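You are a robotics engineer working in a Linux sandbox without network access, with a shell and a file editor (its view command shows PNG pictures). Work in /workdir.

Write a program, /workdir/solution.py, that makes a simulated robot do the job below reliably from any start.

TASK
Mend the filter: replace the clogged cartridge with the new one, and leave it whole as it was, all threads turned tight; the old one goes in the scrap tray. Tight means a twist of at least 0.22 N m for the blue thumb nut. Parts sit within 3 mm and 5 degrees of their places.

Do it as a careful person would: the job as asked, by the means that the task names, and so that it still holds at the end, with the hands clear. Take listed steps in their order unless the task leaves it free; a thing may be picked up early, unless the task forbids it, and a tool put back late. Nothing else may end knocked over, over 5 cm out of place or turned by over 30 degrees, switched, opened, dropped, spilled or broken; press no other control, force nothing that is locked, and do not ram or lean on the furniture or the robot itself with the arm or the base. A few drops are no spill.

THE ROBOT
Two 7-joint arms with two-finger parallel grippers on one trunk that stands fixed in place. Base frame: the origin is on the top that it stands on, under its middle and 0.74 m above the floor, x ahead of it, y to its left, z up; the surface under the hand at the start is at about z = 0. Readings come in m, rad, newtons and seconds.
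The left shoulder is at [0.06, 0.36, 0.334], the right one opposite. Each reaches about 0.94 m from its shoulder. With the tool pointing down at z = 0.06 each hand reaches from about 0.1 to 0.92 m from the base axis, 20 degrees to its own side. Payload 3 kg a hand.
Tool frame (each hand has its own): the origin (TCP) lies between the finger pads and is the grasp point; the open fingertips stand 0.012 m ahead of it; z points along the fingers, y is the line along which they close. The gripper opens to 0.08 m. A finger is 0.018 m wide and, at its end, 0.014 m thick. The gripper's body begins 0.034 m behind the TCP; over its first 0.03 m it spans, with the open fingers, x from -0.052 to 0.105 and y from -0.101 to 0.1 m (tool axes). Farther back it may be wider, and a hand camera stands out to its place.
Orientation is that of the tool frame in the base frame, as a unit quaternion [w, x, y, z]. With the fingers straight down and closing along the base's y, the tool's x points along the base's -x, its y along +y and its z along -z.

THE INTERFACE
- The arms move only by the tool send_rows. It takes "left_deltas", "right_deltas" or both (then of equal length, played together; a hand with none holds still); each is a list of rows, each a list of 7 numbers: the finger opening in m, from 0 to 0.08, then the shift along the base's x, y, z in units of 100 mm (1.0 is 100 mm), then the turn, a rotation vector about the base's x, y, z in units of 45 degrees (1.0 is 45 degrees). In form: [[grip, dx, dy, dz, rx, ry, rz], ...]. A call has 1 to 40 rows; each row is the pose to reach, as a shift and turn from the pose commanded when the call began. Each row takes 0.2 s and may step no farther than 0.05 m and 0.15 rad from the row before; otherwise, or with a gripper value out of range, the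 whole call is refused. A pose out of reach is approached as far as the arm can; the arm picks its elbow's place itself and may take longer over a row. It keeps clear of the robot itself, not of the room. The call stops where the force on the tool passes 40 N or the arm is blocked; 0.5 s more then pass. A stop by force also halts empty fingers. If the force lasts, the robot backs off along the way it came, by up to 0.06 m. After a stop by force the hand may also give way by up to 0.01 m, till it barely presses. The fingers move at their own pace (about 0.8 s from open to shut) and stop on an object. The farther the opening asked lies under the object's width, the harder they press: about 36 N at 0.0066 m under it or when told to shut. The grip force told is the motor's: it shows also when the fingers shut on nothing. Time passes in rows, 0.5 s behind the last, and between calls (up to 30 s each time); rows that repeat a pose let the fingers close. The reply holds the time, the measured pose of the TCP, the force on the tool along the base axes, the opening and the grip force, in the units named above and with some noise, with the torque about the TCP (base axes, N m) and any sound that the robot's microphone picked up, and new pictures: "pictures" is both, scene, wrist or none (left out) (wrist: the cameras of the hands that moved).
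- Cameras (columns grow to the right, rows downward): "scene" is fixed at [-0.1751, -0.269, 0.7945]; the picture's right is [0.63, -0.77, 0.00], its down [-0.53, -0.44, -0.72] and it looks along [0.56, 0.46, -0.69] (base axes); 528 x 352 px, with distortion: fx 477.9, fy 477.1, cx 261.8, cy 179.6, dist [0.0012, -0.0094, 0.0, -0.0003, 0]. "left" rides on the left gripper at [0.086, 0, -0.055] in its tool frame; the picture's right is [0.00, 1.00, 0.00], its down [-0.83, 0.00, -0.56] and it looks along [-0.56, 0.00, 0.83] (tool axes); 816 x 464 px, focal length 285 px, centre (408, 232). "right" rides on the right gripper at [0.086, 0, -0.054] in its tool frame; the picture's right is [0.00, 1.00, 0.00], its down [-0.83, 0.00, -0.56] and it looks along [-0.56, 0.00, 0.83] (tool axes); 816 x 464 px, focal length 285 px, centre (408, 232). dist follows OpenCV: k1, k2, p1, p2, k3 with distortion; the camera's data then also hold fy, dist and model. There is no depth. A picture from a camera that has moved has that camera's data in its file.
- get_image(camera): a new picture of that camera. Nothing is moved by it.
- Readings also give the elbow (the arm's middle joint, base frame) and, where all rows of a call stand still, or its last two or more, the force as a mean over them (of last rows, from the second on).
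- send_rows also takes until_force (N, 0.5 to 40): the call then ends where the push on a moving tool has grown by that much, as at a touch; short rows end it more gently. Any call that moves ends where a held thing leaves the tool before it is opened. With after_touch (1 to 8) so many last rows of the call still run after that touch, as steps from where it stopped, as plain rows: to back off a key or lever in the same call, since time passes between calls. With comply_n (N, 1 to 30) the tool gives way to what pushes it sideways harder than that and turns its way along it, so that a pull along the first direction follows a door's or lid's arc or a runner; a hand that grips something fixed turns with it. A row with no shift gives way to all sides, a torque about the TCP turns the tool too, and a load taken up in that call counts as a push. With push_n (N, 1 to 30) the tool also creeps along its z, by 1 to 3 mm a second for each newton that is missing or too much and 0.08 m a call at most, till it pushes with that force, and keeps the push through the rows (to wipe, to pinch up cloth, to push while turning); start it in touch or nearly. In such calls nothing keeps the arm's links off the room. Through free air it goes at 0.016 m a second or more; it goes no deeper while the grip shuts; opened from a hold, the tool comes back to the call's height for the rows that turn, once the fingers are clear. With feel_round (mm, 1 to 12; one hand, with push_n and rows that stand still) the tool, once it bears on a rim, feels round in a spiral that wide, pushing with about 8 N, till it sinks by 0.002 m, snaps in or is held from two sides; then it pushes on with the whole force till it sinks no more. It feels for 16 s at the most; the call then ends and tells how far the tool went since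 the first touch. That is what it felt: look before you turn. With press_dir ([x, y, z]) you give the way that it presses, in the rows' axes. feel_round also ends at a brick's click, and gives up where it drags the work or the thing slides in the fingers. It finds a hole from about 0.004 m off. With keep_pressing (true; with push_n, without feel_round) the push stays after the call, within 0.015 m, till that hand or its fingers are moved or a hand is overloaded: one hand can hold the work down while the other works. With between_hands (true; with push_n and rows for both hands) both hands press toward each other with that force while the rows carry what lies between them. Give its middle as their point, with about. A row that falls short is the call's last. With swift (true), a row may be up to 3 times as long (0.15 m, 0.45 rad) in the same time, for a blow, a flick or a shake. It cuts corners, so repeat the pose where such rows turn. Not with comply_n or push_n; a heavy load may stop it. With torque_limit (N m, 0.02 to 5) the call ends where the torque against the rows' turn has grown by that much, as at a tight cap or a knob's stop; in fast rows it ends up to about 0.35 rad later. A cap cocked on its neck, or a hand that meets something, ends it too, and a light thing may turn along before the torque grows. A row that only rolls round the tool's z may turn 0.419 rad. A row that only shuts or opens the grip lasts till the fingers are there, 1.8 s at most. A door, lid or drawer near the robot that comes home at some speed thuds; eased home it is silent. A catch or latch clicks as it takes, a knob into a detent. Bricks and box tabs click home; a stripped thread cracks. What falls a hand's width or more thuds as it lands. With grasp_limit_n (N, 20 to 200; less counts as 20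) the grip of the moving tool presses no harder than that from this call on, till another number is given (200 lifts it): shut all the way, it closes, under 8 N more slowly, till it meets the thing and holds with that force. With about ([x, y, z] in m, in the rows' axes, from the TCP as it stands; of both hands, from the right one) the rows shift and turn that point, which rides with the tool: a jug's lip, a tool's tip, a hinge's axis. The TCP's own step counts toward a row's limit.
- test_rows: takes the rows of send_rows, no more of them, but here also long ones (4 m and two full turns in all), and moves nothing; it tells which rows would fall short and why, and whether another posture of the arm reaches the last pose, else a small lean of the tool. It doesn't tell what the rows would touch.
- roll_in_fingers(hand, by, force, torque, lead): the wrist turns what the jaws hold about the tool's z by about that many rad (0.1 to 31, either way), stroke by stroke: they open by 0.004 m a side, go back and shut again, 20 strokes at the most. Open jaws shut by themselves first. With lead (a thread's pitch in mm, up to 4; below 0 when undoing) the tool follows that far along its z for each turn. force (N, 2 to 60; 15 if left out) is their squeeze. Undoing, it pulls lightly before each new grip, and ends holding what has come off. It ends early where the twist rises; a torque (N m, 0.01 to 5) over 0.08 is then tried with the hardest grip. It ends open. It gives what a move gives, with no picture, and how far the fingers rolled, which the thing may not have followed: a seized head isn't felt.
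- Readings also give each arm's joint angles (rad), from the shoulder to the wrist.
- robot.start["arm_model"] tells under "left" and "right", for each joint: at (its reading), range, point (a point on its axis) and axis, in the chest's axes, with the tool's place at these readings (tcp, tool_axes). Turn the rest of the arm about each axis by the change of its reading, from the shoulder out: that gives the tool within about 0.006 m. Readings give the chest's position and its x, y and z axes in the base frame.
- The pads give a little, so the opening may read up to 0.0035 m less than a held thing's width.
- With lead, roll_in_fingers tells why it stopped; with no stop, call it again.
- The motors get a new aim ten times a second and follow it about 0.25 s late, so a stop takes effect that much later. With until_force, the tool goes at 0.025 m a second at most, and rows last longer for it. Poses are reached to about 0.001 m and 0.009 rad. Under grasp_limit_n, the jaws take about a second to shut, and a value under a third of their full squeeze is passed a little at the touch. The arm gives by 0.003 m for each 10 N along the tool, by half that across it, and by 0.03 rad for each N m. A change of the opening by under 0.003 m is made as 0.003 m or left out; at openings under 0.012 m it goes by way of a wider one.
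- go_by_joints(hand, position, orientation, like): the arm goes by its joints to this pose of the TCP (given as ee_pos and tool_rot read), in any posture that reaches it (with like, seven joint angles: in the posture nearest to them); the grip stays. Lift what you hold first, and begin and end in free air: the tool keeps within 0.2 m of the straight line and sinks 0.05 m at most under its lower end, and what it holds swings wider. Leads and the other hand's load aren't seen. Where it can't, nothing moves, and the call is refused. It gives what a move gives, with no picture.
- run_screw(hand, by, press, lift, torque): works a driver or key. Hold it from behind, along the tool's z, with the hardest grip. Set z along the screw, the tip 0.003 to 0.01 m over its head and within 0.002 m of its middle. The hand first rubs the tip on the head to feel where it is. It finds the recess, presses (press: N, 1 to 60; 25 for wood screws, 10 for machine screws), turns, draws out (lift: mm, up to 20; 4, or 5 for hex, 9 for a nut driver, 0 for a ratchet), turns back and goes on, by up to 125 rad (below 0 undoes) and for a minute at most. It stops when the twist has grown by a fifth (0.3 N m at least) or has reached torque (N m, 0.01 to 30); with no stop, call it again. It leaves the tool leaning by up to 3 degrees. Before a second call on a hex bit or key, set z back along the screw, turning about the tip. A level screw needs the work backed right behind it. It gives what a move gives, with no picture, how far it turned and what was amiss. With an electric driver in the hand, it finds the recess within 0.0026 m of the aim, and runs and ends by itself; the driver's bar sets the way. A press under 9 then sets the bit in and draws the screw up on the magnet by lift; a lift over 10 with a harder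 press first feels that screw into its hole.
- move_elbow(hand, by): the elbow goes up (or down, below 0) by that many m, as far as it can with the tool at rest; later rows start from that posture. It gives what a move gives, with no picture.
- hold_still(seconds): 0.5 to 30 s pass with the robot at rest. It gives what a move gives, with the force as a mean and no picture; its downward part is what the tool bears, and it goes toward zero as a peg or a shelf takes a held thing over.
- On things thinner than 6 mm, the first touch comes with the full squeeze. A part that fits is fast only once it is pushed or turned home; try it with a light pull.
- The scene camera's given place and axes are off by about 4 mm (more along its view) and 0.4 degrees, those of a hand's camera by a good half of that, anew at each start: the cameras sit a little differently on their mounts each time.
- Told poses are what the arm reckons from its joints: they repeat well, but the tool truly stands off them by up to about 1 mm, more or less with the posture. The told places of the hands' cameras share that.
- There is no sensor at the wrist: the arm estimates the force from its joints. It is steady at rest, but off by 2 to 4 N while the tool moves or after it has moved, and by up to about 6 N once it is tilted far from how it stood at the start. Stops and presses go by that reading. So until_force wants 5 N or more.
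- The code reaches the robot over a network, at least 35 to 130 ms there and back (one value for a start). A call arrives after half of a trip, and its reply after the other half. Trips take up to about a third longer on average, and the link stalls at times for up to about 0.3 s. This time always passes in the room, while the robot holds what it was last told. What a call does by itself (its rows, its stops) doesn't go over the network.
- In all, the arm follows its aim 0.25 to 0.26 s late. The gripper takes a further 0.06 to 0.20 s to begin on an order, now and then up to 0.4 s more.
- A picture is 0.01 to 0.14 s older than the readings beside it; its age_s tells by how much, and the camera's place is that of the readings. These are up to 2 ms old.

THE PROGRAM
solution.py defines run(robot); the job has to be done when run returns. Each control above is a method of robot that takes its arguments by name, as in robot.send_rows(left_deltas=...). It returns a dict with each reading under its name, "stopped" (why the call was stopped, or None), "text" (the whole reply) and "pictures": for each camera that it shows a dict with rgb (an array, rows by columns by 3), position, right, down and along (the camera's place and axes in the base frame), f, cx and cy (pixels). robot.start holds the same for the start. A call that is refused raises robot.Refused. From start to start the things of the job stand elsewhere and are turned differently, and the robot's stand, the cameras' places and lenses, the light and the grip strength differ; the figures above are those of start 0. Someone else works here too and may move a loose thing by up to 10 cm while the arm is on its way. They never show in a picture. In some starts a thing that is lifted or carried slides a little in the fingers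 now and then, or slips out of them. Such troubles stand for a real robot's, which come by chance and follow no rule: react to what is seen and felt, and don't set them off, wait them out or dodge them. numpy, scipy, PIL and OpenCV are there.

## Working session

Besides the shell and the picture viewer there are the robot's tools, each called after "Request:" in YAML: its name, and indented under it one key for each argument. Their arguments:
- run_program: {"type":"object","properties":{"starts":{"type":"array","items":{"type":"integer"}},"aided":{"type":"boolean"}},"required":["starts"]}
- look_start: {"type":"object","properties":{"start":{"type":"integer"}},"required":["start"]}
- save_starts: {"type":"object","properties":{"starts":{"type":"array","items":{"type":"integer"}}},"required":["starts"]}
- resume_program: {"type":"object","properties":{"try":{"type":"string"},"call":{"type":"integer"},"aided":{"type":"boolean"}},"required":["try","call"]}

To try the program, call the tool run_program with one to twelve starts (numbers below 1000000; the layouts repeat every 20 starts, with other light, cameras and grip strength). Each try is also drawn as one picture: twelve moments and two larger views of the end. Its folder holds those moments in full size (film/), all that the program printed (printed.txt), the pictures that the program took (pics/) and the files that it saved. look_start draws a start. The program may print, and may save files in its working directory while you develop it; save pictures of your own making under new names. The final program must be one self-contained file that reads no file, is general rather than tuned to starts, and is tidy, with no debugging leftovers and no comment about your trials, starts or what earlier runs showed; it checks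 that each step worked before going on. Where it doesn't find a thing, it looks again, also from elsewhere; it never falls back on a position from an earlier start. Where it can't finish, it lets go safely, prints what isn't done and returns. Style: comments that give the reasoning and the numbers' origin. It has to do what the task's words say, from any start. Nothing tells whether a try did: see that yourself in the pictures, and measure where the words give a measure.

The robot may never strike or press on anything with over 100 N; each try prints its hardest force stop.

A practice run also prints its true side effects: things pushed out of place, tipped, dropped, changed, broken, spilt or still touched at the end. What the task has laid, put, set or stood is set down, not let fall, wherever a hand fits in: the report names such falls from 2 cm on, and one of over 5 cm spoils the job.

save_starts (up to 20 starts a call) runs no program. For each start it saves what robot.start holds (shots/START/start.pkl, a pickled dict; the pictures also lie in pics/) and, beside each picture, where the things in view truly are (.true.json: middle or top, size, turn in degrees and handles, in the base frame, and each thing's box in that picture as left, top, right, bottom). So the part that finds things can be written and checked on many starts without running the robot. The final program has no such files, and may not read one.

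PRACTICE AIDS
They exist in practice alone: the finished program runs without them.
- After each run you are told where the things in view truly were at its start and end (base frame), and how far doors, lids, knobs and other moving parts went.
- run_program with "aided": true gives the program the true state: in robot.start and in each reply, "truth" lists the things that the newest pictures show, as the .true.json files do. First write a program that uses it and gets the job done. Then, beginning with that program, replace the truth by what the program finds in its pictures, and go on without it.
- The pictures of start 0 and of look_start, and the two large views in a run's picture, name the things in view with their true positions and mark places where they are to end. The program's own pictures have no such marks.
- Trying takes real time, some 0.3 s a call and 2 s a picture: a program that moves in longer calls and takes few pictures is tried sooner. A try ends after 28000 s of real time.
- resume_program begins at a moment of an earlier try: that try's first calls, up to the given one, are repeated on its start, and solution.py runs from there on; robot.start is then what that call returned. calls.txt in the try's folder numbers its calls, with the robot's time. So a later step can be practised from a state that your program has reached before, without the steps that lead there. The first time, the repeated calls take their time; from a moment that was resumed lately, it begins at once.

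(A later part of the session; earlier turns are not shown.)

```bash
cd /workdir && ls dev runs && cat dev/p1.py
```

```text
dev:
a.png
b.png
cal.pkl
common.py
core0.py
e1.py
e2.py
e3.py
e4.py
e5.py
e6.py
e7.py
e8.py
e9.py
h1.py
h2.py
h3.py
h4.py
h5.py
h6.py
h7.py
h8.py
h9.py
lg.sh
lib0.py
lib1.py
m_left.png
m_right.png
m_scene.png
mk.sh
o1.py
o2.py
o3.py
p1.py
p2.py
p3.py
slides.py
t1.py
v1.py
v10.py
v11.py
v2.py
v3.py
v4.py
v5.py
v6.py
v7.py
v8.py
v9.py
vt.py
wrap.py
wrap2.py

runs:
002_start0
003_start0
004_start8
005_start2
006_start2
007_start1
008_start1
009_start1
010_start0
010_start7
011_start10
011_start11
011_start13
011_start3
011_start4
011_start5
011_start6
011_start9
012_start2
012_start6
013_start6
014_start0
014_start1
014_start10
014_start12
014_start16
014_start2
014_start3
014_start4
014_start5
014_start7
014_start8
014_start9
015_start0
015_start12
016_start10
016_start16
016_start3
016_start31
016_start34
016_start35
016_start37
016_start38
016_start39
016_start5
016_start7
016_start9
"""Mend the water filter: take it apart, swap the cartridge, build it up again and tighten the nut.

The right hand does the work. Every thing is found by fitting its outline to the edges in the
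hand camera's pictures, and every step is checked by sight or by touch before the next begins.
Lengths are in m, angles in rad, places in the base frame.
"""
from collections import namedtuple
from contextlib import suppress
from copy import copy
from itertools import chain

import cv2
import numpy as np
from scipy.spatial.transform import Rotation

UP = np.array([0., 0., 1.])

# ---------------------------------------------------------------- the things
# Sizes were measured in calibrated pictures. Heights count from the table, where z = 0.
BOARD_HALF, BOARD_TOP = (.135, .31), .009
TRAY_HALF, TRAY_FLOOR, TRAY_RIM = (.065, .065), .013, .039
BASE_HALF, BASE_TOP = (.055, .075), .0225          # the filter head's base plate
CUP = [(.035, BASE_TOP), (.035, .065)]             # its blue cup, as (radius, height)
ROD_RADIUS, ROD_TOP = .004, .174                   # its threaded rod

# seat: the height of the part's foot in the whole filter.
# depth: how far under its top the TCP holds it. The finger tips, 0.012 m ahead, stay off what is below.
# tilt: the tool's best tilt. The rod, 0.037 m proud of a cartridge, would keep an upright hand
#   from taking more than 7 mm of it between the pads.
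# profile: its rims, as (radius, height over its foot).
# marks: circles on its end faces, as (radius, height, the way that the face looks).
# tint: the range of its ln(red / blue).
Part = namedtuple('Part', 'name radius height seat depth tilt profile marks tint')
CARTRIDGE = (.0205, .078, .059, .012, np.radians(37.5),
             tuple((.02075, height) for height in (0, .0035, .0745, .078)), ((.0077, .078, 1), (.0077, 0, -1)))
OLD = Part('clogged cartridge', *CARTRIDGE, (.25, 9))
NEW = Part('new cartridge', *CARTRIDGE, (-.35, .3))
PLATE = Part('pressure plate', .019, .012, .137, -.0015, 0, ((.0189, .0006), (.0189, .012)),
             ((.0042, .012, 1), (.0042, 0, -1)), (.4, 9))
DOME = Part('dome', .029, .097, .059, .010, 0, ((.0292, 0), (.0292, .093), (.0254, .097)),
            ((.0047, .097, 1),), (-.6, .6))
NUT = Part('thumb nut', .018, .016, .156, .002, 0, ((.0174, .0052), (.0174, .016)),
           ((.0041, .016, 1), (.0041, 0, -1), (.0075, 0, -1)), (-9, -.2))
ONE_WAY = (DOME, NUT)    # the others are the same at both ends


def unit(v):
    return v / np.maximum(np.linalg.norm(v, axis=-1, keepdims=True), 1e-9)


def grid(*axes):
    """All combinations of the given values, one to a row."""
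    return np.stack(np.meshgrid(*axes, indexing='ij'), -1).reshape(-1, len(axes))


def standing(part, xy, level):
    """A part's pose is its middle and its axis, which points to its top."""
    return np.r_[xy[:2], level + part.height / 2, UP]


def plan_axes(yaw):
    """The level axes of a thing that is turned by yaw."""
    c, s = np.cos(yaw), np.sin(yaw)
    return np.stack([c, s, 0 * c], -1), np.stack([-s, c, 0 * c], -1)


def within(xy, place, half, margin=0.):
    """Whether points lie inside the rectangle at place = (x, y, yaw), by the margin."""
    local = (xy[..., :2] - place[:2]) @ np.array(plan_axes(place[2]))[:, :2].T
    return np.all(np.abs(local) < np.array(half) - margin, -1)


# ---------------------------------------------------------------- outlines
# An outline is (points, tangents, which points face the eye). Leading axes count guesses.
def turned_outline(profile, marks, foot, axis, eye, count):
    """The rims and the two contour lines of a convex body of revolution."""
    foot, axis = foot[..., None, :], axis[..., None, :]
    high = np.sum((eye - foot) * axis, -1, keepdims=True)
    side = eye - foot - high * axis
    far = np.linalg.norm(side, axis=-1, keepdims=True) + 1e-9
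    front = side / far
    flank = np.cross(axis, front)
    pieces = []

    def circle(radius, height, n):
        angle = (np.arange(n)[:, None] + .5) * 2 * np.pi / n
        cos, sin = np.cos(angle), np.sin(angle)
        points = foot + height * axis + radius * (cos * front + sin * flank)
        return points, cos * flank - sin * front, far * cos - radius, high - height + 0 * cos

    corners = [(0, profile[0][1]), *profile, (0, profile[-1][1])]
    for below, rim, above in zip(corners, corners[1:], corners[2:]):
        points, tangents, out, up = circle(*rim, count)
        faces = [(b[1] - a[1]) * out > (b[0] - a[0]) * up for a, b in ((below, rim), (rim, above))]
        pieces.append((points, tangents, faces[0] | faces[1]))
        radius, length = rim[0], above[1] - rim[1]
        n = round(count * length / radius / 8) if above[0] == radius else 0
        heights = rim[1] + length * (np.arange(n)[:, None] + .5) / max(n, 1)
        cos = np.minimum(radius / far, 1)
        for sin in (np.sqrt(1 - cos ** 2), -np.sqrt(1 - cos ** 2)):
            points = foot + heights * axis + radius * (cos * front + sin * flank)
            pieces.append((points, axis + 0 * points, far + 0 * heights > radius))
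    for radius, height, way in marks:
        points, tangents, _, up = circle(radius, height, count // 3)
        pieces.append((points, tangents, way * up > 0))
    points, tangents, shown = (np.concatenate(column, -2) for column in zip(*pieces))
    return points, tangents, shown[..., 0]


def rectangle_outline(place, half, height, count):
    middle = (place * [1, 1, 0] + height * UP)[..., None, :]
    u, v = plan_axes(place[..., 2:])
    along = np.linspace(-.9, .9, count)[:, None]
    points = [middle + along * half[0] * u + side * half[1] * v for side in (-1, 1)]
    points += [middle + side * half[0] * u + along * half[1] * v for side in (-1, 1)]
    points = np.concatenate(points, -2)
    tangents = np.repeat(np.concatenate([u, u, v, v], -2), count, -2)
    return points, tangents, np.ones(points.shape[:-1], bool)


def part_model(part):
    def model(pose, eye, count):
        axis = unit(pose[..., 3:])
        return turned_outline(part.profile, part.marks, pose[..., :3] - axis * part.height / 2, axis, eye, count)
    return model


def head_model(*parts):
    """The filter head at (x, y, yaw), with these parts seated on it."""
    def model(place, eye, count):
        foot = place * [1, 1, 0]
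        axis = UP + 0 * foot
        pieces = [rectangle_outline(place, BASE_HALF, BASE_TOP, count // 2),
                  turned_outline(CUP, (), foot, axis, eye, count)]
        pieces += [turned_outline(p.profile, (), foot + p.seat * UP, axis, eye, count) for p in parts]
        points, tangents, shown = zip(*pieces)
        return np.concatenate(points, -2), np.concatenate(tangents, -2), np.concatenate(shown, -1)
    return model


def board_model(place, eye, count):
    return rectangle_outline(place, BOARD_HALF, BOARD_TOP, count)


def tray_model(place, eye, count):
    return rectangle_outline(place, TRAY_HALF, TRAY_RIM, count // 2)


# ---------------------------------------------------------------- pictures
CAMERA_PLACE = np.array([.0856, 0, -.0546])                                   # in the tool frame
CAMERA_AXES = np.array([[0, -.8274, -.5617], [1, 0, 0], [0, -.5617, .8274]])    # right, down, along


class View:
    """A picture of the hand camera. mount corrects the camera's place and axes (6 numbers).

    The camera's told place stands off the told TCP by a shift of its own, of up to 1.5 mm.
    It is the TCP that has to meet the things, so the camera's place is reckoned from that.
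    """

    def __init__(self, picture, tcp, opening, mount):
        self.picture, self.tcp = picture, tcp
        self.tool = np.column_stack([picture[key] for key in ('right', 'down', 'along')]) @ CAMERA_AXES.T
        self.centre = np.array([picture['cx'], picture['cy']]) - .5
        self.remount(mount)
        # Ratios of colours hardly change in the arm's shadow, so they count for more than
        # brightness. The 20 keeps the grain of dark pixels down.
        red, green, blue = np.moveaxis(np.log(picture['rgb'].astype(np.float32) + 20), 2, 0)
        self.tints = red - blue
        tone = cv2.GaussianBlur(np.dstack([.2 * (red + green + blue), red - green, green - blue]), (0, 0), .9)
        self.slopes = cv2.Scharr(tone, -1, 1, 0) / 32, cv2.Scharr(tone, -1, 0, 1) / 32
        self.grain = float(np.median(np.linalg.norm(np.dstack(self.slopes), axis=2)))
        self.free = np.zeros(red.shape, np.uint8)
        self.free[2:-2, 2:-2] = 1
        # The fingers, as (distance from the pad's face, z) in the tool frame.
        finger = ((.0005, .013), (.016, .013), (.0005, -.012), (.04, -.04), (.012, -.04))
        for side in (-1, 1):
            corners = [(x, side * (opening / 2 + y), z) for x in (-.011, .011) for y, z in finger]
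            self.hide(tcp + np.array(corners) @ self.tool.T)

    def remount(self, mount):
        self.eye = self.tcp + self.tool @ (CAMERA_PLACE + mount[:3])
        self.axes = self.tool @ CAMERA_AXES @ Rotation.from_rotvec(mount[3:]).as_matrix()

    def pixels(self, points):
        local = (points - self.eye) @ self.axes
        return local[..., :2] / np.maximum(local[..., 2:], .005) * self.picture['f'] + self.centre

    def cells(self, pixels):
        rows, columns = self.free.shape
        return (np.clip(pixels[..., 1] + .5, 0, rows - 1).astype(int),
                np.clip(pixels[..., 0] + .5, 0, columns - 1).astype(int))

    def patch(self, points):
        """The pixels that the convex hull of these points covers."""
        mask = np.zeros_like(self.free)
        return cv2.fillConvexPoly(mask, cv2.convexHull(self.pixels(points).round().astype(np.int32)), 1) > 0

    def hide(self, points):
        self.free[self.patch(points)] = 0

    def tint(self, points):
        inside = self.tints[self.patch(points) & (self.free > 0)]
        return float(np.median(inside)) if inside.size else np.nan

    def trace(self, points, tangents):
        """An outline's pixels and its normals in the picture."""
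        pixels = self.pixels(points)
        return pixels, unit(self.pixels(points + tangents * 1e-3) - pixels)[..., ::-1] * [1, -1]

    def directions(self, blur):
        """Each pixel's edge direction, as (cos, sin) of twice its angle; grain averages out to 0."""
        xx, yy, xy = (np.sum(self.slopes[i] * self.slopes[j], 2) for i, j in ((0, 0), (1, 1), (0, 1)))
        field = np.dstack([xx - yy, 2 * xy]) / (xx + yy + (3 * self.grain) ** 2)[..., None]
        return cv2.GaussianBlur(field, (0, 0), blur)

    def edges(self, pixels, normals, reach):
        """How far along each normal the best edge lies, and how clear it is (0 to 1)."""
        offsets = np.arange(-reach - .5, reach + .51, .5)
        normals = normals[:, None]
        tangents = normals[..., ::-1] * [1, -1]
        dx = dy = 0
        for shift in (-1.5, 0, 1.5):
            at = (pixels[:, None] + offsets[:, None] * normals + shift * tangents).astype(np.float32)
            dx = dx + cv2.remap(self.slopes[0], at, None, cv2.INTER_LINEAR) / 3
            dy = dy + cv2.remap(self.slopes[1], at, None, cv2.INTER_LINEAR) / 3
        across, along = (np.linalg.norm(dx * d[..., :1] + dy * d[..., 1:], axis=2) for d in (normals, tangents))
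        before, here, after = across[:, :-2], across[:, 1:-1], across[:, 2:]
        peak = (here >= before) & (here > after)
        # An edge that runs more than 27 degrees (1 in 2) off the outline is another thing's.
        clear = peak * np.maximum(here ** 2 - 4 * along[:, 1:-1] ** 2, 0) / (here ** 2 + (2 * self.grain) ** 2)
        exact = offsets[1:-1] + peak * .25 * (after - before) / np.maximum(2 * here - before - after, 1e-9)
        best = np.arange(len(pixels)), np.argmax(clear * np.sqrt(here) * np.exp(-(offsets[1:-1] / reach) ** 2), 1)
        return exact[best], clear[best]


def scan(view, model, guesses, blur, keep):
    """The few guesses, unlike each other, whose outlines run best along the picture's edges."""
    field, scores = view.directions(blur), []
    for chunk in np.array_split(guesses, 1 + len(guesses) // 500):
        points, tangents, shown = model(chunk, view.eye, 16)
        pixels, normals = view.trace(points, tangents)
        cells = view.cells(pixels)
        seen, edge = shown & (view.free[cells] > 0), field[cells]
        nx, ny = normals[..., 0], normals[..., 1]
        match = edge[..., 0] * (nx * nx - ny * ny) + edge[..., 1] * 2 * nx * ny
        scores.append(np.sum(match * seen, 1) / np.maximum(seen.sum(1), .7 * shown.sum(1) + 1))
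    scores, best = np.concatenate(scores), []
    while len(best) < keep and scores.max() > 0:
        best.append(guesses[scores.argmax()])
        scores[np.linalg.norm(guesses[:, :3] - best[-1][:3], axis=1) < .009] = 0
    return best


def refine(views, model, guess, spread, reaches=(5, 3, 2, 1.5), free_mount=False):
    """Pull an outline onto the nearest edges, by robust least squares.

    spread says how far each number of the guess may be off, reaches how many pixels each round
    looks. With free_mount the last 6 numbers are the camera's mount. Returns the numbers and the
    fit's quality: the share of the outline that lies on a clear edge.
    """
    guess, spread = np.array(guess, float), np.array(spread, float)
    x, nudges = guess, np.diag(spread) / 100

    def outline(x, view):
        if free_mount:
            view.remount(x[-6:])
        return model(x[:-6] if free_mount else x, view.eye, 48)

    for reach in reaches:
        table, total = [], 0
        for view in views:
            moved = np.array([view.pixels(outline(x + nudge, view)[0]) for nudge in nudges])
            points, tangents, shown = outline(x, view)
            pixels, normals = view.trace(points, tangents)
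            seen = shown & (view.free[view.cells(pixels)] > 0)
            total += shown.sum()
            if seen.any():
                slopes = np.sum((moved - pixels) * normals, 2).T * 100
                table.append(np.column_stack([slopes[seen], *view.edges(pixels[seen], normals[seen], reach)]))
        if not table:
            return x, 0.
        table = np.vstack(table)
        slopes, gaps, clear = table[:, :-2], table[:, -2], table[:, -1]
        step = np.zeros(len(x))
        for tolerance in (reach, reach / 2, reach / 3, reach / 3, reach / 3):
            weighted = slopes.T * clear / (1 + ((gaps - slopes @ step) / tolerance) ** 2) ** 2
            step = np.linalg.solve(weighted @ slopes + np.eye(len(x)), weighted @ gaps + (guess - x) / spread)
        x = x + step * spread
    return x, float(clear @ np.exp(-(gaps - slopes @ step) ** 2 / 2) / max(len(gaps), .6 * total))


def best_fit(views, model, guesses, spread):
    fits = [refine(views, model, guess, spread) for guess in guesses]
    return max(fits, key=lambda fit: fit[1], default=(None, 0.))


def hull(part, pose, shrink=1.):
    """Points on a part's side and axis, 0.02 m apart at the most."""
    axis = unit(pose[3:])
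    across = unit(np.cross(axis, UP if abs(axis[2]) < .9 else [1., 0, 0]))
    angle = np.arange(12)[:, None] * np.pi / 6
    ring = np.vstack([np.cos(angle) * across + np.sin(angle) * np.cross(axis, across), np.zeros(3)])
    along = np.linspace(-.5, .5, 2 + int(part.height / .02))[:, None, None] * part.height * axis
    return pose[:3] + shrink * (along + part.radius * ring).reshape(-1, 3)
```

```bash
cd /workdir && cat dev/p2.py
```

```text
# ---------------------------------------------------------------- the hand's shape and reach
SHOULDERS = {'left': np.array([.06, .36, .334]), 'right': np.array([.06, -.36, .334])}
OPEN = .08
DOWN = np.diag([-1., 1., -1.])         # the tool's axes with the fingers straight down
WRIST_STOPS = (-3.648, 2.077)          # the last joint's range, from the arm model
YAWS = np.radians(np.arange(-180, 180, 15))


class Setback(Exception):
    """A step didn't work out. The job takes stock and goes on from what it finds."""


class Blocked(Setback):
    """The arm met something, or a pose was out of its reach."""


class Lost(Exception):
    """A part can't be found or gripped, so the job can't go on."""


def wrap(angle):
    return (angle + np.pi) % (2 * np.pi) - np.pi


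def bearing(point, side='right'):
    out = point[..., :2] - SHOULDERS[side][:2]
    return np.arctan2(out[..., 1], out[..., 0])


def within_arm(point, nearest, farthest, side='right'):
    """The place, at such a distance from the shoulder as seen from above, that is nearest to a point."""
    shoulder = SHOULDERS[side][:2]
    return shoulder + unit(point[:2] - shoulder) * np.clip(np.hypot(*(point[:2] - shoulder)), nearest, farthest)


def tool_axes(yaw, tilt=0., sway=0.):
    """Fingers down, tilted about their closing line (camera side up), swayed across it, then turned."""
    yaw, tilt, sway = np.broadcast_arrays(yaw, tilt, sway)
    lean = Rotation.from_rotvec(np.stack([sway, tilt, 0 * yaw], -1))
    return (Rotation.from_rotvec(yaw[..., None] * UP) * lean).as_matrix() @ DOWN


def tool_angles(axes):
    """The inverse of tool_axes: (yaw, tilt, sway)."""
    whole = Rotation.from_matrix(axes @ DOWN)
    yaw = wrap(2 * np.arctan2(*whole.as_quat().T[2:]))
    sway, tilt, _ = (Rotation.from_rotvec(-yaw[..., None] * UP) * whole).as_rotvec().T
    return np.array([yaw, tilt, sway])


def in_base(hold, tcp, axes):
    """A pose that is given in the tool frame, in the base frame."""
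    return np.concatenate([tcp + hold[..., :3] @ axes.T, hold[..., 3:] @ axes.T], -1)


def in_tool(pose, tcp, axes):
    return np.r_[(pose[:3] - tcp) @ axes, pose[3:] @ axes]


def hand_boxes(opening):
    """The finger pads, the fingers and the gripper's body, as corners (low, high) in the tool frame."""
    half = opening / 2
    return np.array([[(-.009, -half - .016, -.012), (.009, half + .016, .012)],
                     [(-.012, -half - .032, -.034), (.012, half + .032, -.012)],
                     [(-.052, -.101, -.26), (.105, .101, -.034)]])


def hand_corners(opening):
    return np.vstack([grid(*box.T) for box in hand_boxes(opening)])


def wrist_place(tcp, axes, side):
    """The wrist lies 0.207 m behind the TCP and 0.088 m off the tool's axis (arm model)."""
    along = axes[..., 2]
    back = SHOULDERS[side] - tcp
    return tcp - .207 * along + .088 * unit(back - np.sum(back * along, -1, keepdims=True) * along)


def reachable(tcp, axes, side):
    """Whether the arm can hold these poses, and lift the hand from there to above the rod."""
    wrists = [wrist_place(tcp + lift * UP, axes, side) for lift in (0, .08, .16)]
    spans = np.linalg.norm(np.array(wrists) - SHOULDERS[side], axis=-1)
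    # The elbow's stops leave the wrist 0.235 to 0.69 m from the shoulder. The last joint stands
    # at the bearing less the yaw, give or take 0.5 rad.
    middle, half_range = np.mean(WRIST_STOPS), np.ptp(WRIST_STOPS) / 2
    off_middle = np.abs(wrap(bearing(tcp, side) - tool_angles(axes)[0] - middle))
    return (np.min(spans, 0) > .235) & (np.max(spans, 0) < .692) & (off_middle < half_range - .5)


class Arm:
    """One arm: its latest readings, and the pose that it was last sent to (aim, aim_axes)."""

    def __init__(self, robot, side):
        self.robot, self.side, self.grip = robot, side, OPEN
        self.read(robot.start)
        self.aim, self.aim_axes = self.tcp, self.axes

    def read(self, reply):
        def value(name):
            return np.array(reply[f'{self.side}_{name}'], float)

        self.tcp = value('ee_pos')
        self.axes = Rotation.from_quat(np.roll(value('tool_rot'), -1)).as_matrix()
        self.force, self.torque = value('contact_force'), value('torque')
        self.opening, self.wrist = float(value('gripper_width')), value('joint angles')[6]

    def send(self, shifts, turns, **options):
        """Send rows. Returns whether they ended at a touch or twist that the options watch for."""
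        rows = np.column_stack([np.full(len(shifts), self.grip), np.divide(shifts, .1), np.divide(turns, np.pi / 4)])
        try:
            reply = self.robot.send_rows(**{f'{self.side}_deltas': rows.tolist()}, pictures='none', **options)
        except self.robot.Refused as why:
            raise Blocked(why)
        self.read(reply)
        stop = reply['stopped'] or ''
        if 'asked' in stop and 'until_force' in options and np.abs(turns).max() < .02:
            way = unit(shifts[-1])    # after a touch the aim stays on the rows' line
            self.aim = self.aim + way * ((self.tcp - self.aim) @ way)
        elif stop or 'push_n' in options:
            self.aim, self.aim_axes = self.tcp, self.axes
        else:
            self.aim = self.aim + shifts[-1]
            self.aim_axes = Rotation.from_rotvec(turns[-1]).as_matrix() @ self.aim_axes
        if 'left the tool' in stop or self.grip == 0 and self.is_empty():
            raise Setback('the fingers are empty')
        if stop and not options:
            raise Blocked(stop)
        return bool(stop)

    def is_empty(self):
        return self.opening < .02    # the narrowest part is 0.033 m wide

    def move(self, tcp, axes=None, step=.035, rest=0, **options):
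        """Go straight to a pose, by step a row. Returns whether a touch ended the move."""
        start, angles = self.aim, tool_angles(self.aim_axes)
        change = np.zeros(3) if axes is None else wrap(tool_angles(axes) - angles)
        if abs(change[0]) > .3:    # turn the long way round where the short way meets the wrist's stop
            wrist = self.wrist + wrap(bearing(tcp, self.side) - bearing(start, self.side)) - change[0]
            middle = np.mean(WRIST_STOPS)
            change[0] += 2 * np.pi * np.round((wrist - middle) / (2 * np.pi))
        count = int(np.ceil(max(np.linalg.norm(tcp - start) / step, np.linalg.norm(change) / .12, 1)))
        shares = np.minimum(np.arange(1, count + rest + 1) / count, 1)
        rows = 40 if np.linalg.norm(change) < 2.8 else 23    # a call's turn stays under half a turn
        for part in np.array_split(shares[:, None], -(-len(shares) // rows)):
            turns = Rotation.from_matrix(tool_axes(*(angles + change * part).T) @ self.aim_axes.T).as_rotvec()
            if self.send(start + (tcp - start) * part - self.aim, turns, **options):
                return True
        return False

    def go(self, tcp, axes=None, **options):
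        """A move through free air, which has to arrive."""
        if self.move(tcp, axes, **options):
            raise Blocked('the hand met something on its way')
        astray = Rotation.from_matrix(self.axes @ self.aim_axes.T).magnitude()
        if np.linalg.norm(self.tcp - tcp) > .008 or astray > .06:
            self.aim, self.aim_axes = self.tcp, self.axes
            raise Blocked('the arm fell short')

    def rise(self, height, **options):
        self.go(np.r_[self.aim[:2], height], **options)

    def lower(self, tcp):
        """Go down among the things. Watching the force keeps the speed under 0.025 m/s."""
        self.go(tcp, step=.005, until_force=10)

    def lower_exactly(self, tcp):
        """Friction in the joints leaves the tool up to 1 mm off its aim. Make up for that on the
        last 8 mm, while still going down, since a joint that turns back sticks anew."""
        axes = self.aim_axes
        self.lower(tcp + .008 * UP)
        for height in (.004, 0):
            self.aim = np.r_[(self.aim[:2] + 2 * self.tcp[:2]) / 3, self.aim[2]]
            self.aim_axes = Rotation.from_matrix([self.aim_axes, self.axes]).mean().as_matrix()
            self.go(tcp + height * UP, axes, step=.002, until_force=10)

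    def roll(self, angle, rise=0., pace=.41, **options):
        """Turn the upright tool about its own axis, anticlockwise as seen from above."""
        count = int(np.ceil(abs(angle) / pace)) or 1
        shares = np.arange(1, count + 1)[:, None] / count
        return self.send(shares * rise * UP, shares * -angle * self.aim_axes[:, 2], **options)

    def jaws(self, opening):
        self.grip = min(opening, OPEN)
        self.send(np.zeros((1, 3)), np.zeros((1, 3)))


# ---------------------------------------------------------------- what stands where
class Bench:
    """What has been seen: the board, tray and head as (x, y, yaw), and the parts' poses."""

    def __init__(self):
        self.board = self.tray = self.head = None
        self.stack = [OLD, PLATE, DOME, NUT]    # the parts on the rod, from the lowest up
        self.poses = {}                         # has no entry for a part that is held or missing
        self.spoilt = []                        # plans that the arm could not carry out

    def move_head(self, place):
        self.head = place
        for part in self.stack:
            self.poses.setdefault(part, standing(part, place, part.seat))[:2] = place[:2]

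    def take(self, part):
        """Strike a part off. Returns where it was."""
        self.stack = [other for other in self.stack if other is not part]
        return self.poses.pop(part)

    def without(self, part):
        """The bench as it will be once that part is lifted."""
        other = copy(self)
        other.poses = dict(self.poses)
        other.take(part)
        return other

    def loose_parts(self):
        return [part for part in self.poses if part not in self.stack]

    def level(self, xy):
        """The height of what a thing would rest on at these places."""
        inside = [within(xy, *area) for area in
                  ((self.head, BASE_HALF), (self.tray, TRAY_HALF), (self.board, BOARD_HALF))]
        return np.select(inside, [BASE_TOP, TRAY_FLOOR, BOARD_TOP], 0.)

    def resting(self, part, pose):
        """The nearest pose in which a part stands on an end or lies on its side."""
        if abs(unit(pose[3:])[2]) > .6:
            return np.r_[pose[:2], self.level(pose) + part.height / 2, np.sign(pose[5]) * UP]
        return np.r_[pose[:2], self.level(pose) + part.radius, unit(pose[3:] * [1, 1, 0])]

    def head_shapes(self):
        """The head's base plate, pipes, cup and rod, each as the points of a convex shape."""
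        pipes = [rectangle_outline(self.head, (.012, .075), height, 8)[0] for height in (.03, .055)]
        return [rectangle_outline(self.head, BASE_HALF, BASE_TOP, 12)[0], np.vstack(pipes),
                post(self.head, *CUP[1]), post(self.head, ROD_RADIUS, ROD_TOP)]

    def obstacles(self, without=(), at_rod=False):
        """Points on all that the hand has to miss. At the rod, a part's grip depth keeps it off that."""
        at_rod = at_rod or any(part in self.stack for part in without)
        shapes = self.head_shapes()[:3 if at_rod else 4]
        shapes += [hull(part, pose) for part, pose in self.poses.items()
                   if part not in without and not (at_rod and part in self.stack)]
        # The robot keeps its hands about 0.12 m from the axes of the arms' pedestals.
        shapes += [post(shoulder, .125, .06) + .07 * UP for shoulder in SHOULDERS.values()]
        return np.vstack(shapes + [rectangle_outline(self.tray, TRAY_HALF, TRAY_RIM, 12)[0]])

    def room(self, tcp, axes, opening, obstacles, side='right'):
        """The hand's least clearance at each of these poses; below 0 where it can't be."""
        corners = tcp[:, None] + hand_corners(opening) @ axes.swapaxes(1, 2)
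        x, y, z = np.moveaxis(corners, 2, 0)
        wrist = wrist_place(tcp, axes, side)
        # The leaflet leans back from 0.17 m behind the board's middle, up to the wall at 0.36 m;
        # another wall may stand at y = -0.52. The wrist's housing is 0.075 m in radius.
        behind = self.board[0] + np.minimum(.17 + .7 * z, .36) - x
        above = z - self.level(corners)
        room = np.min([behind.min(1), y.min(1) + .52, 2 * above[:, 8:].min(1), wrist[:, 2] - .1], 0)
        room[(above.min(1) < .0005) | ~reachable(tcp, axes, side)] = -1
        for plan in self.spoilt:    # within 0.03 m and 22 degrees, a pose would fare no better
            room[(np.linalg.norm(tcp - plan.tcp, axis=1) < .03) & (np.sum(axes * plan.axes, (1, 2)) > 2.85)] = -1
        for rows in np.array_split(np.flatnonzero(room > 0), 1 + len(room) // 200):
            local = (obstacles - tcp[rows, None]) @ axes[rows]
            gaps = [np.linalg.norm(local - np.clip(local, *box), axis=2) for box in hand_boxes(opening)]
            gaps.append(np.linalg.norm(obstacles - wrist[rows, None], axis=2) - .075)
            room[rows] = np.minimum(room[rows], np.min(gaps, (0, 2), initial=1))
        return room

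    def in_tray(self, part):
        if part not in self.poses or self.tray is None:
            return False
        points = hull(part, self.poses[part])
        return within(points, self.tray, TRAY_HALF, -.002).all() and points[:, 2].min() < TRAY_FLOOR + .008


def post(xy, radius, height):
    """Points on an upright cylinder that stands on the table."""
    return hull(NUT._replace(radius=radius, height=height), np.r_[xy[:2], height / 2, UP])


# ---------------------------------------------------------------- planning
# A hold is a part's pose in the tool frame. The fingers always close across the part's axis.
Plan = namedtuple('Plan', 'tcp axes')
TILTS = np.radians(np.arange(-90, 91, 7.5))
MOST_TILT = np.radians(64)    # beyond that the wrist comes down on the table
LEAST_ROOM = .003             # the pictures and the arm are each good to about 1 mm
AMPLE_ROOM = .025
END_GRIP = .012               # how far from its end a long part is held when it lies
UPRIGHT, LYING, UPTURNED = range(3)


def gape(part):
    """The opening with which the fingers go round a part."""
    return min(OPEN, 2 * part.radius + .022)


def upright_tilt(hold):
    """The tool's tilt at which a held part stands upright."""
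    return np.arctan2(hold[3], -hold[5])


def fits_over_rod(hold):
    """Whether a part that is held so can go on the rod, with the head in the camera's view."""
    return np.radians(-20) < upright_tilt(hold) < np.radians(48)


def grip_depth(part, tilt):
    """The part's depth, or less where the rod's tip would come within 1.5 mm of the gripper's body."""
    proud = ROD_TOP - part.seat - part.height
    return np.minimum(part.depth, (.0325 - ROD_RADIUS * np.abs(np.sin(tilt))) / np.maximum(np.cos(tilt), .1) - proud)


def lowest(points, axes):
    """The height over the TCP of the lowest of some points that ride with the tool."""
    return (axes[..., 2, :] @ points.T).min(-1)


def grasps(bench, part, obstacles):
    """All the grips of a part for which the hand has room, best first, as (plan, hold)."""
    pose, options = bench.poses[part], []
    spin, lean = grid(YAWS, TILTS).T
    for axis in (pose[3:], -pose[3:]):
        stands = axis[2] > .9
        across = unit(np.cross(axis, [1., 0, 0] if abs(axis[2]) > .9 else UP))
        axes = np.column_stack([np.cross(across, axis), across, axis]) @ tool_axes(spin, lean)
        along = part.height / 2 - grip_depth(part, lean) if stands else max(0, part.height / 2 - END_GRIP) + 0 * lean
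        usable = axes[:, 2, 2] < -np.cos(MOST_TILT)
        tcp, axes = (pose[:3] + along[:, None] * axis)[usable], axes[usable]
        # Tilted fingers reach lower: grip that much higher, by 5 mm at the most.
        tips = tcp[:, 2] + lowest(hand_corners(gape(part))[:8], axes)
        tcp[:, 2] += np.clip(hull(part, pose)[:, 2].min() + .0015 - tips, 0, .005)
        room = bench.room(tcp, axes, gape(part), obstacles)
        yaw, tilt, sway = tool_angles(axes)
        awkward = .002 * np.abs(yaw) + .02 * np.sqrt(np.hypot(tilt - part.tilt * stands, 2 * sway))
        seen = np.r_[pose[:3], pose[3:] if part in ONE_WAY else axis]
        options += [(min(room[i], AMPLE_ROOM) - awkward[i], Plan(tcp[i], axes[i]), in_tool(seen, tcp[i], axes[i]))
                    for i in np.flatnonzero(room > LEAST_ROOM)]
    return [option[1:] for option in sorted(options, key=lambda option: -option[0])]


def placement(bench, part, hold, stance=UPRIGHT, into_tray=False, keep_clear=(), side='right'):
    """The best plan for setting a held part down in that stance, or None."""
    tilt = min(wrap(upright_tilt(hold) + np.array([-1, 1]) * stance * np.pi / 2), key=abs)
    if part.height < part.radius and stance == UPRIGHT and tilt < np.radians(95):
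        tilt = min(tilt, np.pi / 4)    # a flat part that is let go on its edge, at a slant, tips over flat
    if abs(tilt) > MOST_TILT:
        return None
    area, half, level = (bench.tray, TRAY_HALF, TRAY_FLOOR) if into_tray else (bench.board, BOARD_HALF, BOARD_TOP)
    extent = (np.hypot(part.radius, part.height / 2) if stance == LYING else part.radius) + .014
    offsets = grid(*(np.arange(-(n := (h - extent) // .012), n + 1) * .012 for h in half))
    spots = area[:2] + offsets @ np.array(plan_axes(area[2]))[:, :2]
    obstacles = bench.obstacles()
    gaps = np.linalg.norm(spots[:, None] - np.vstack([obstacles, *keep_clear])[:, :2], axis=2).min(1) - extent
    free = (bench.level(spots) == level) & (gaps > 0)
    if not free.any():
        return None
    index, yaw = grid(np.flatnonzero(free), YAWS).T
    spots, gaps = spots[index.astype(int)], gaps[index.astype(int)]
    axes = tool_axes(yaw, tilt)
    foot = np.minimum(lowest(hull(part, hold), axes), lowest(hand_corners(OPEN)[:8], axes) - .001)
    tcp = np.column_stack([spots - (axes @ hold[:3])[:, :2], level - foot])
    room = bench.room(tcp, axes, gape(part), obstacles, side)
    if side == 'left':    # the right hand has to fetch it from there
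        room = np.minimum(room, bench.room(tcp, axes, gape(part), obstacles))
    if stance == LYING and not into_tray:    # it is laid down so that it can be stood up next
        top = axes @ hold[3:]
        grip = tcp + axes @ hold[:3] + top * max(0, part.height / 2 - END_GRIP)
        leaning = tool_axes(np.arctan2(top[:, 1], top[:, 0]), np.pi / 4)
        room = np.minimum(room, bench.room(grip + .003 * UP, leaning, gape(part), obstacles))
    home = bench.tray if into_tray else bench.head
    score = np.minimum(np.minimum(room, gaps), AMPLE_ROOM) - .002 * np.abs(yaw) - .03 * np.hypot(*(spots - home[:2]).T)
    score -= .1 * np.maximum(spots[:, 0] - bench.board[0] - .06, 0)    # rather not next to the leaflet
    best = np.argmax(np.where(room > LEAST_ROOM, score, -1))
    return Plan(tcp[best], axes[best]) if room[best] > LEAST_ROOM else None


def footprint(plan):
    """Points that cover the hand's body at a pose."""
    return plan.tcp + grid(np.linspace(-.052, .105, 7), np.linspace(-.1, .1, 9), [-.034]) @ plan.axes.T
```

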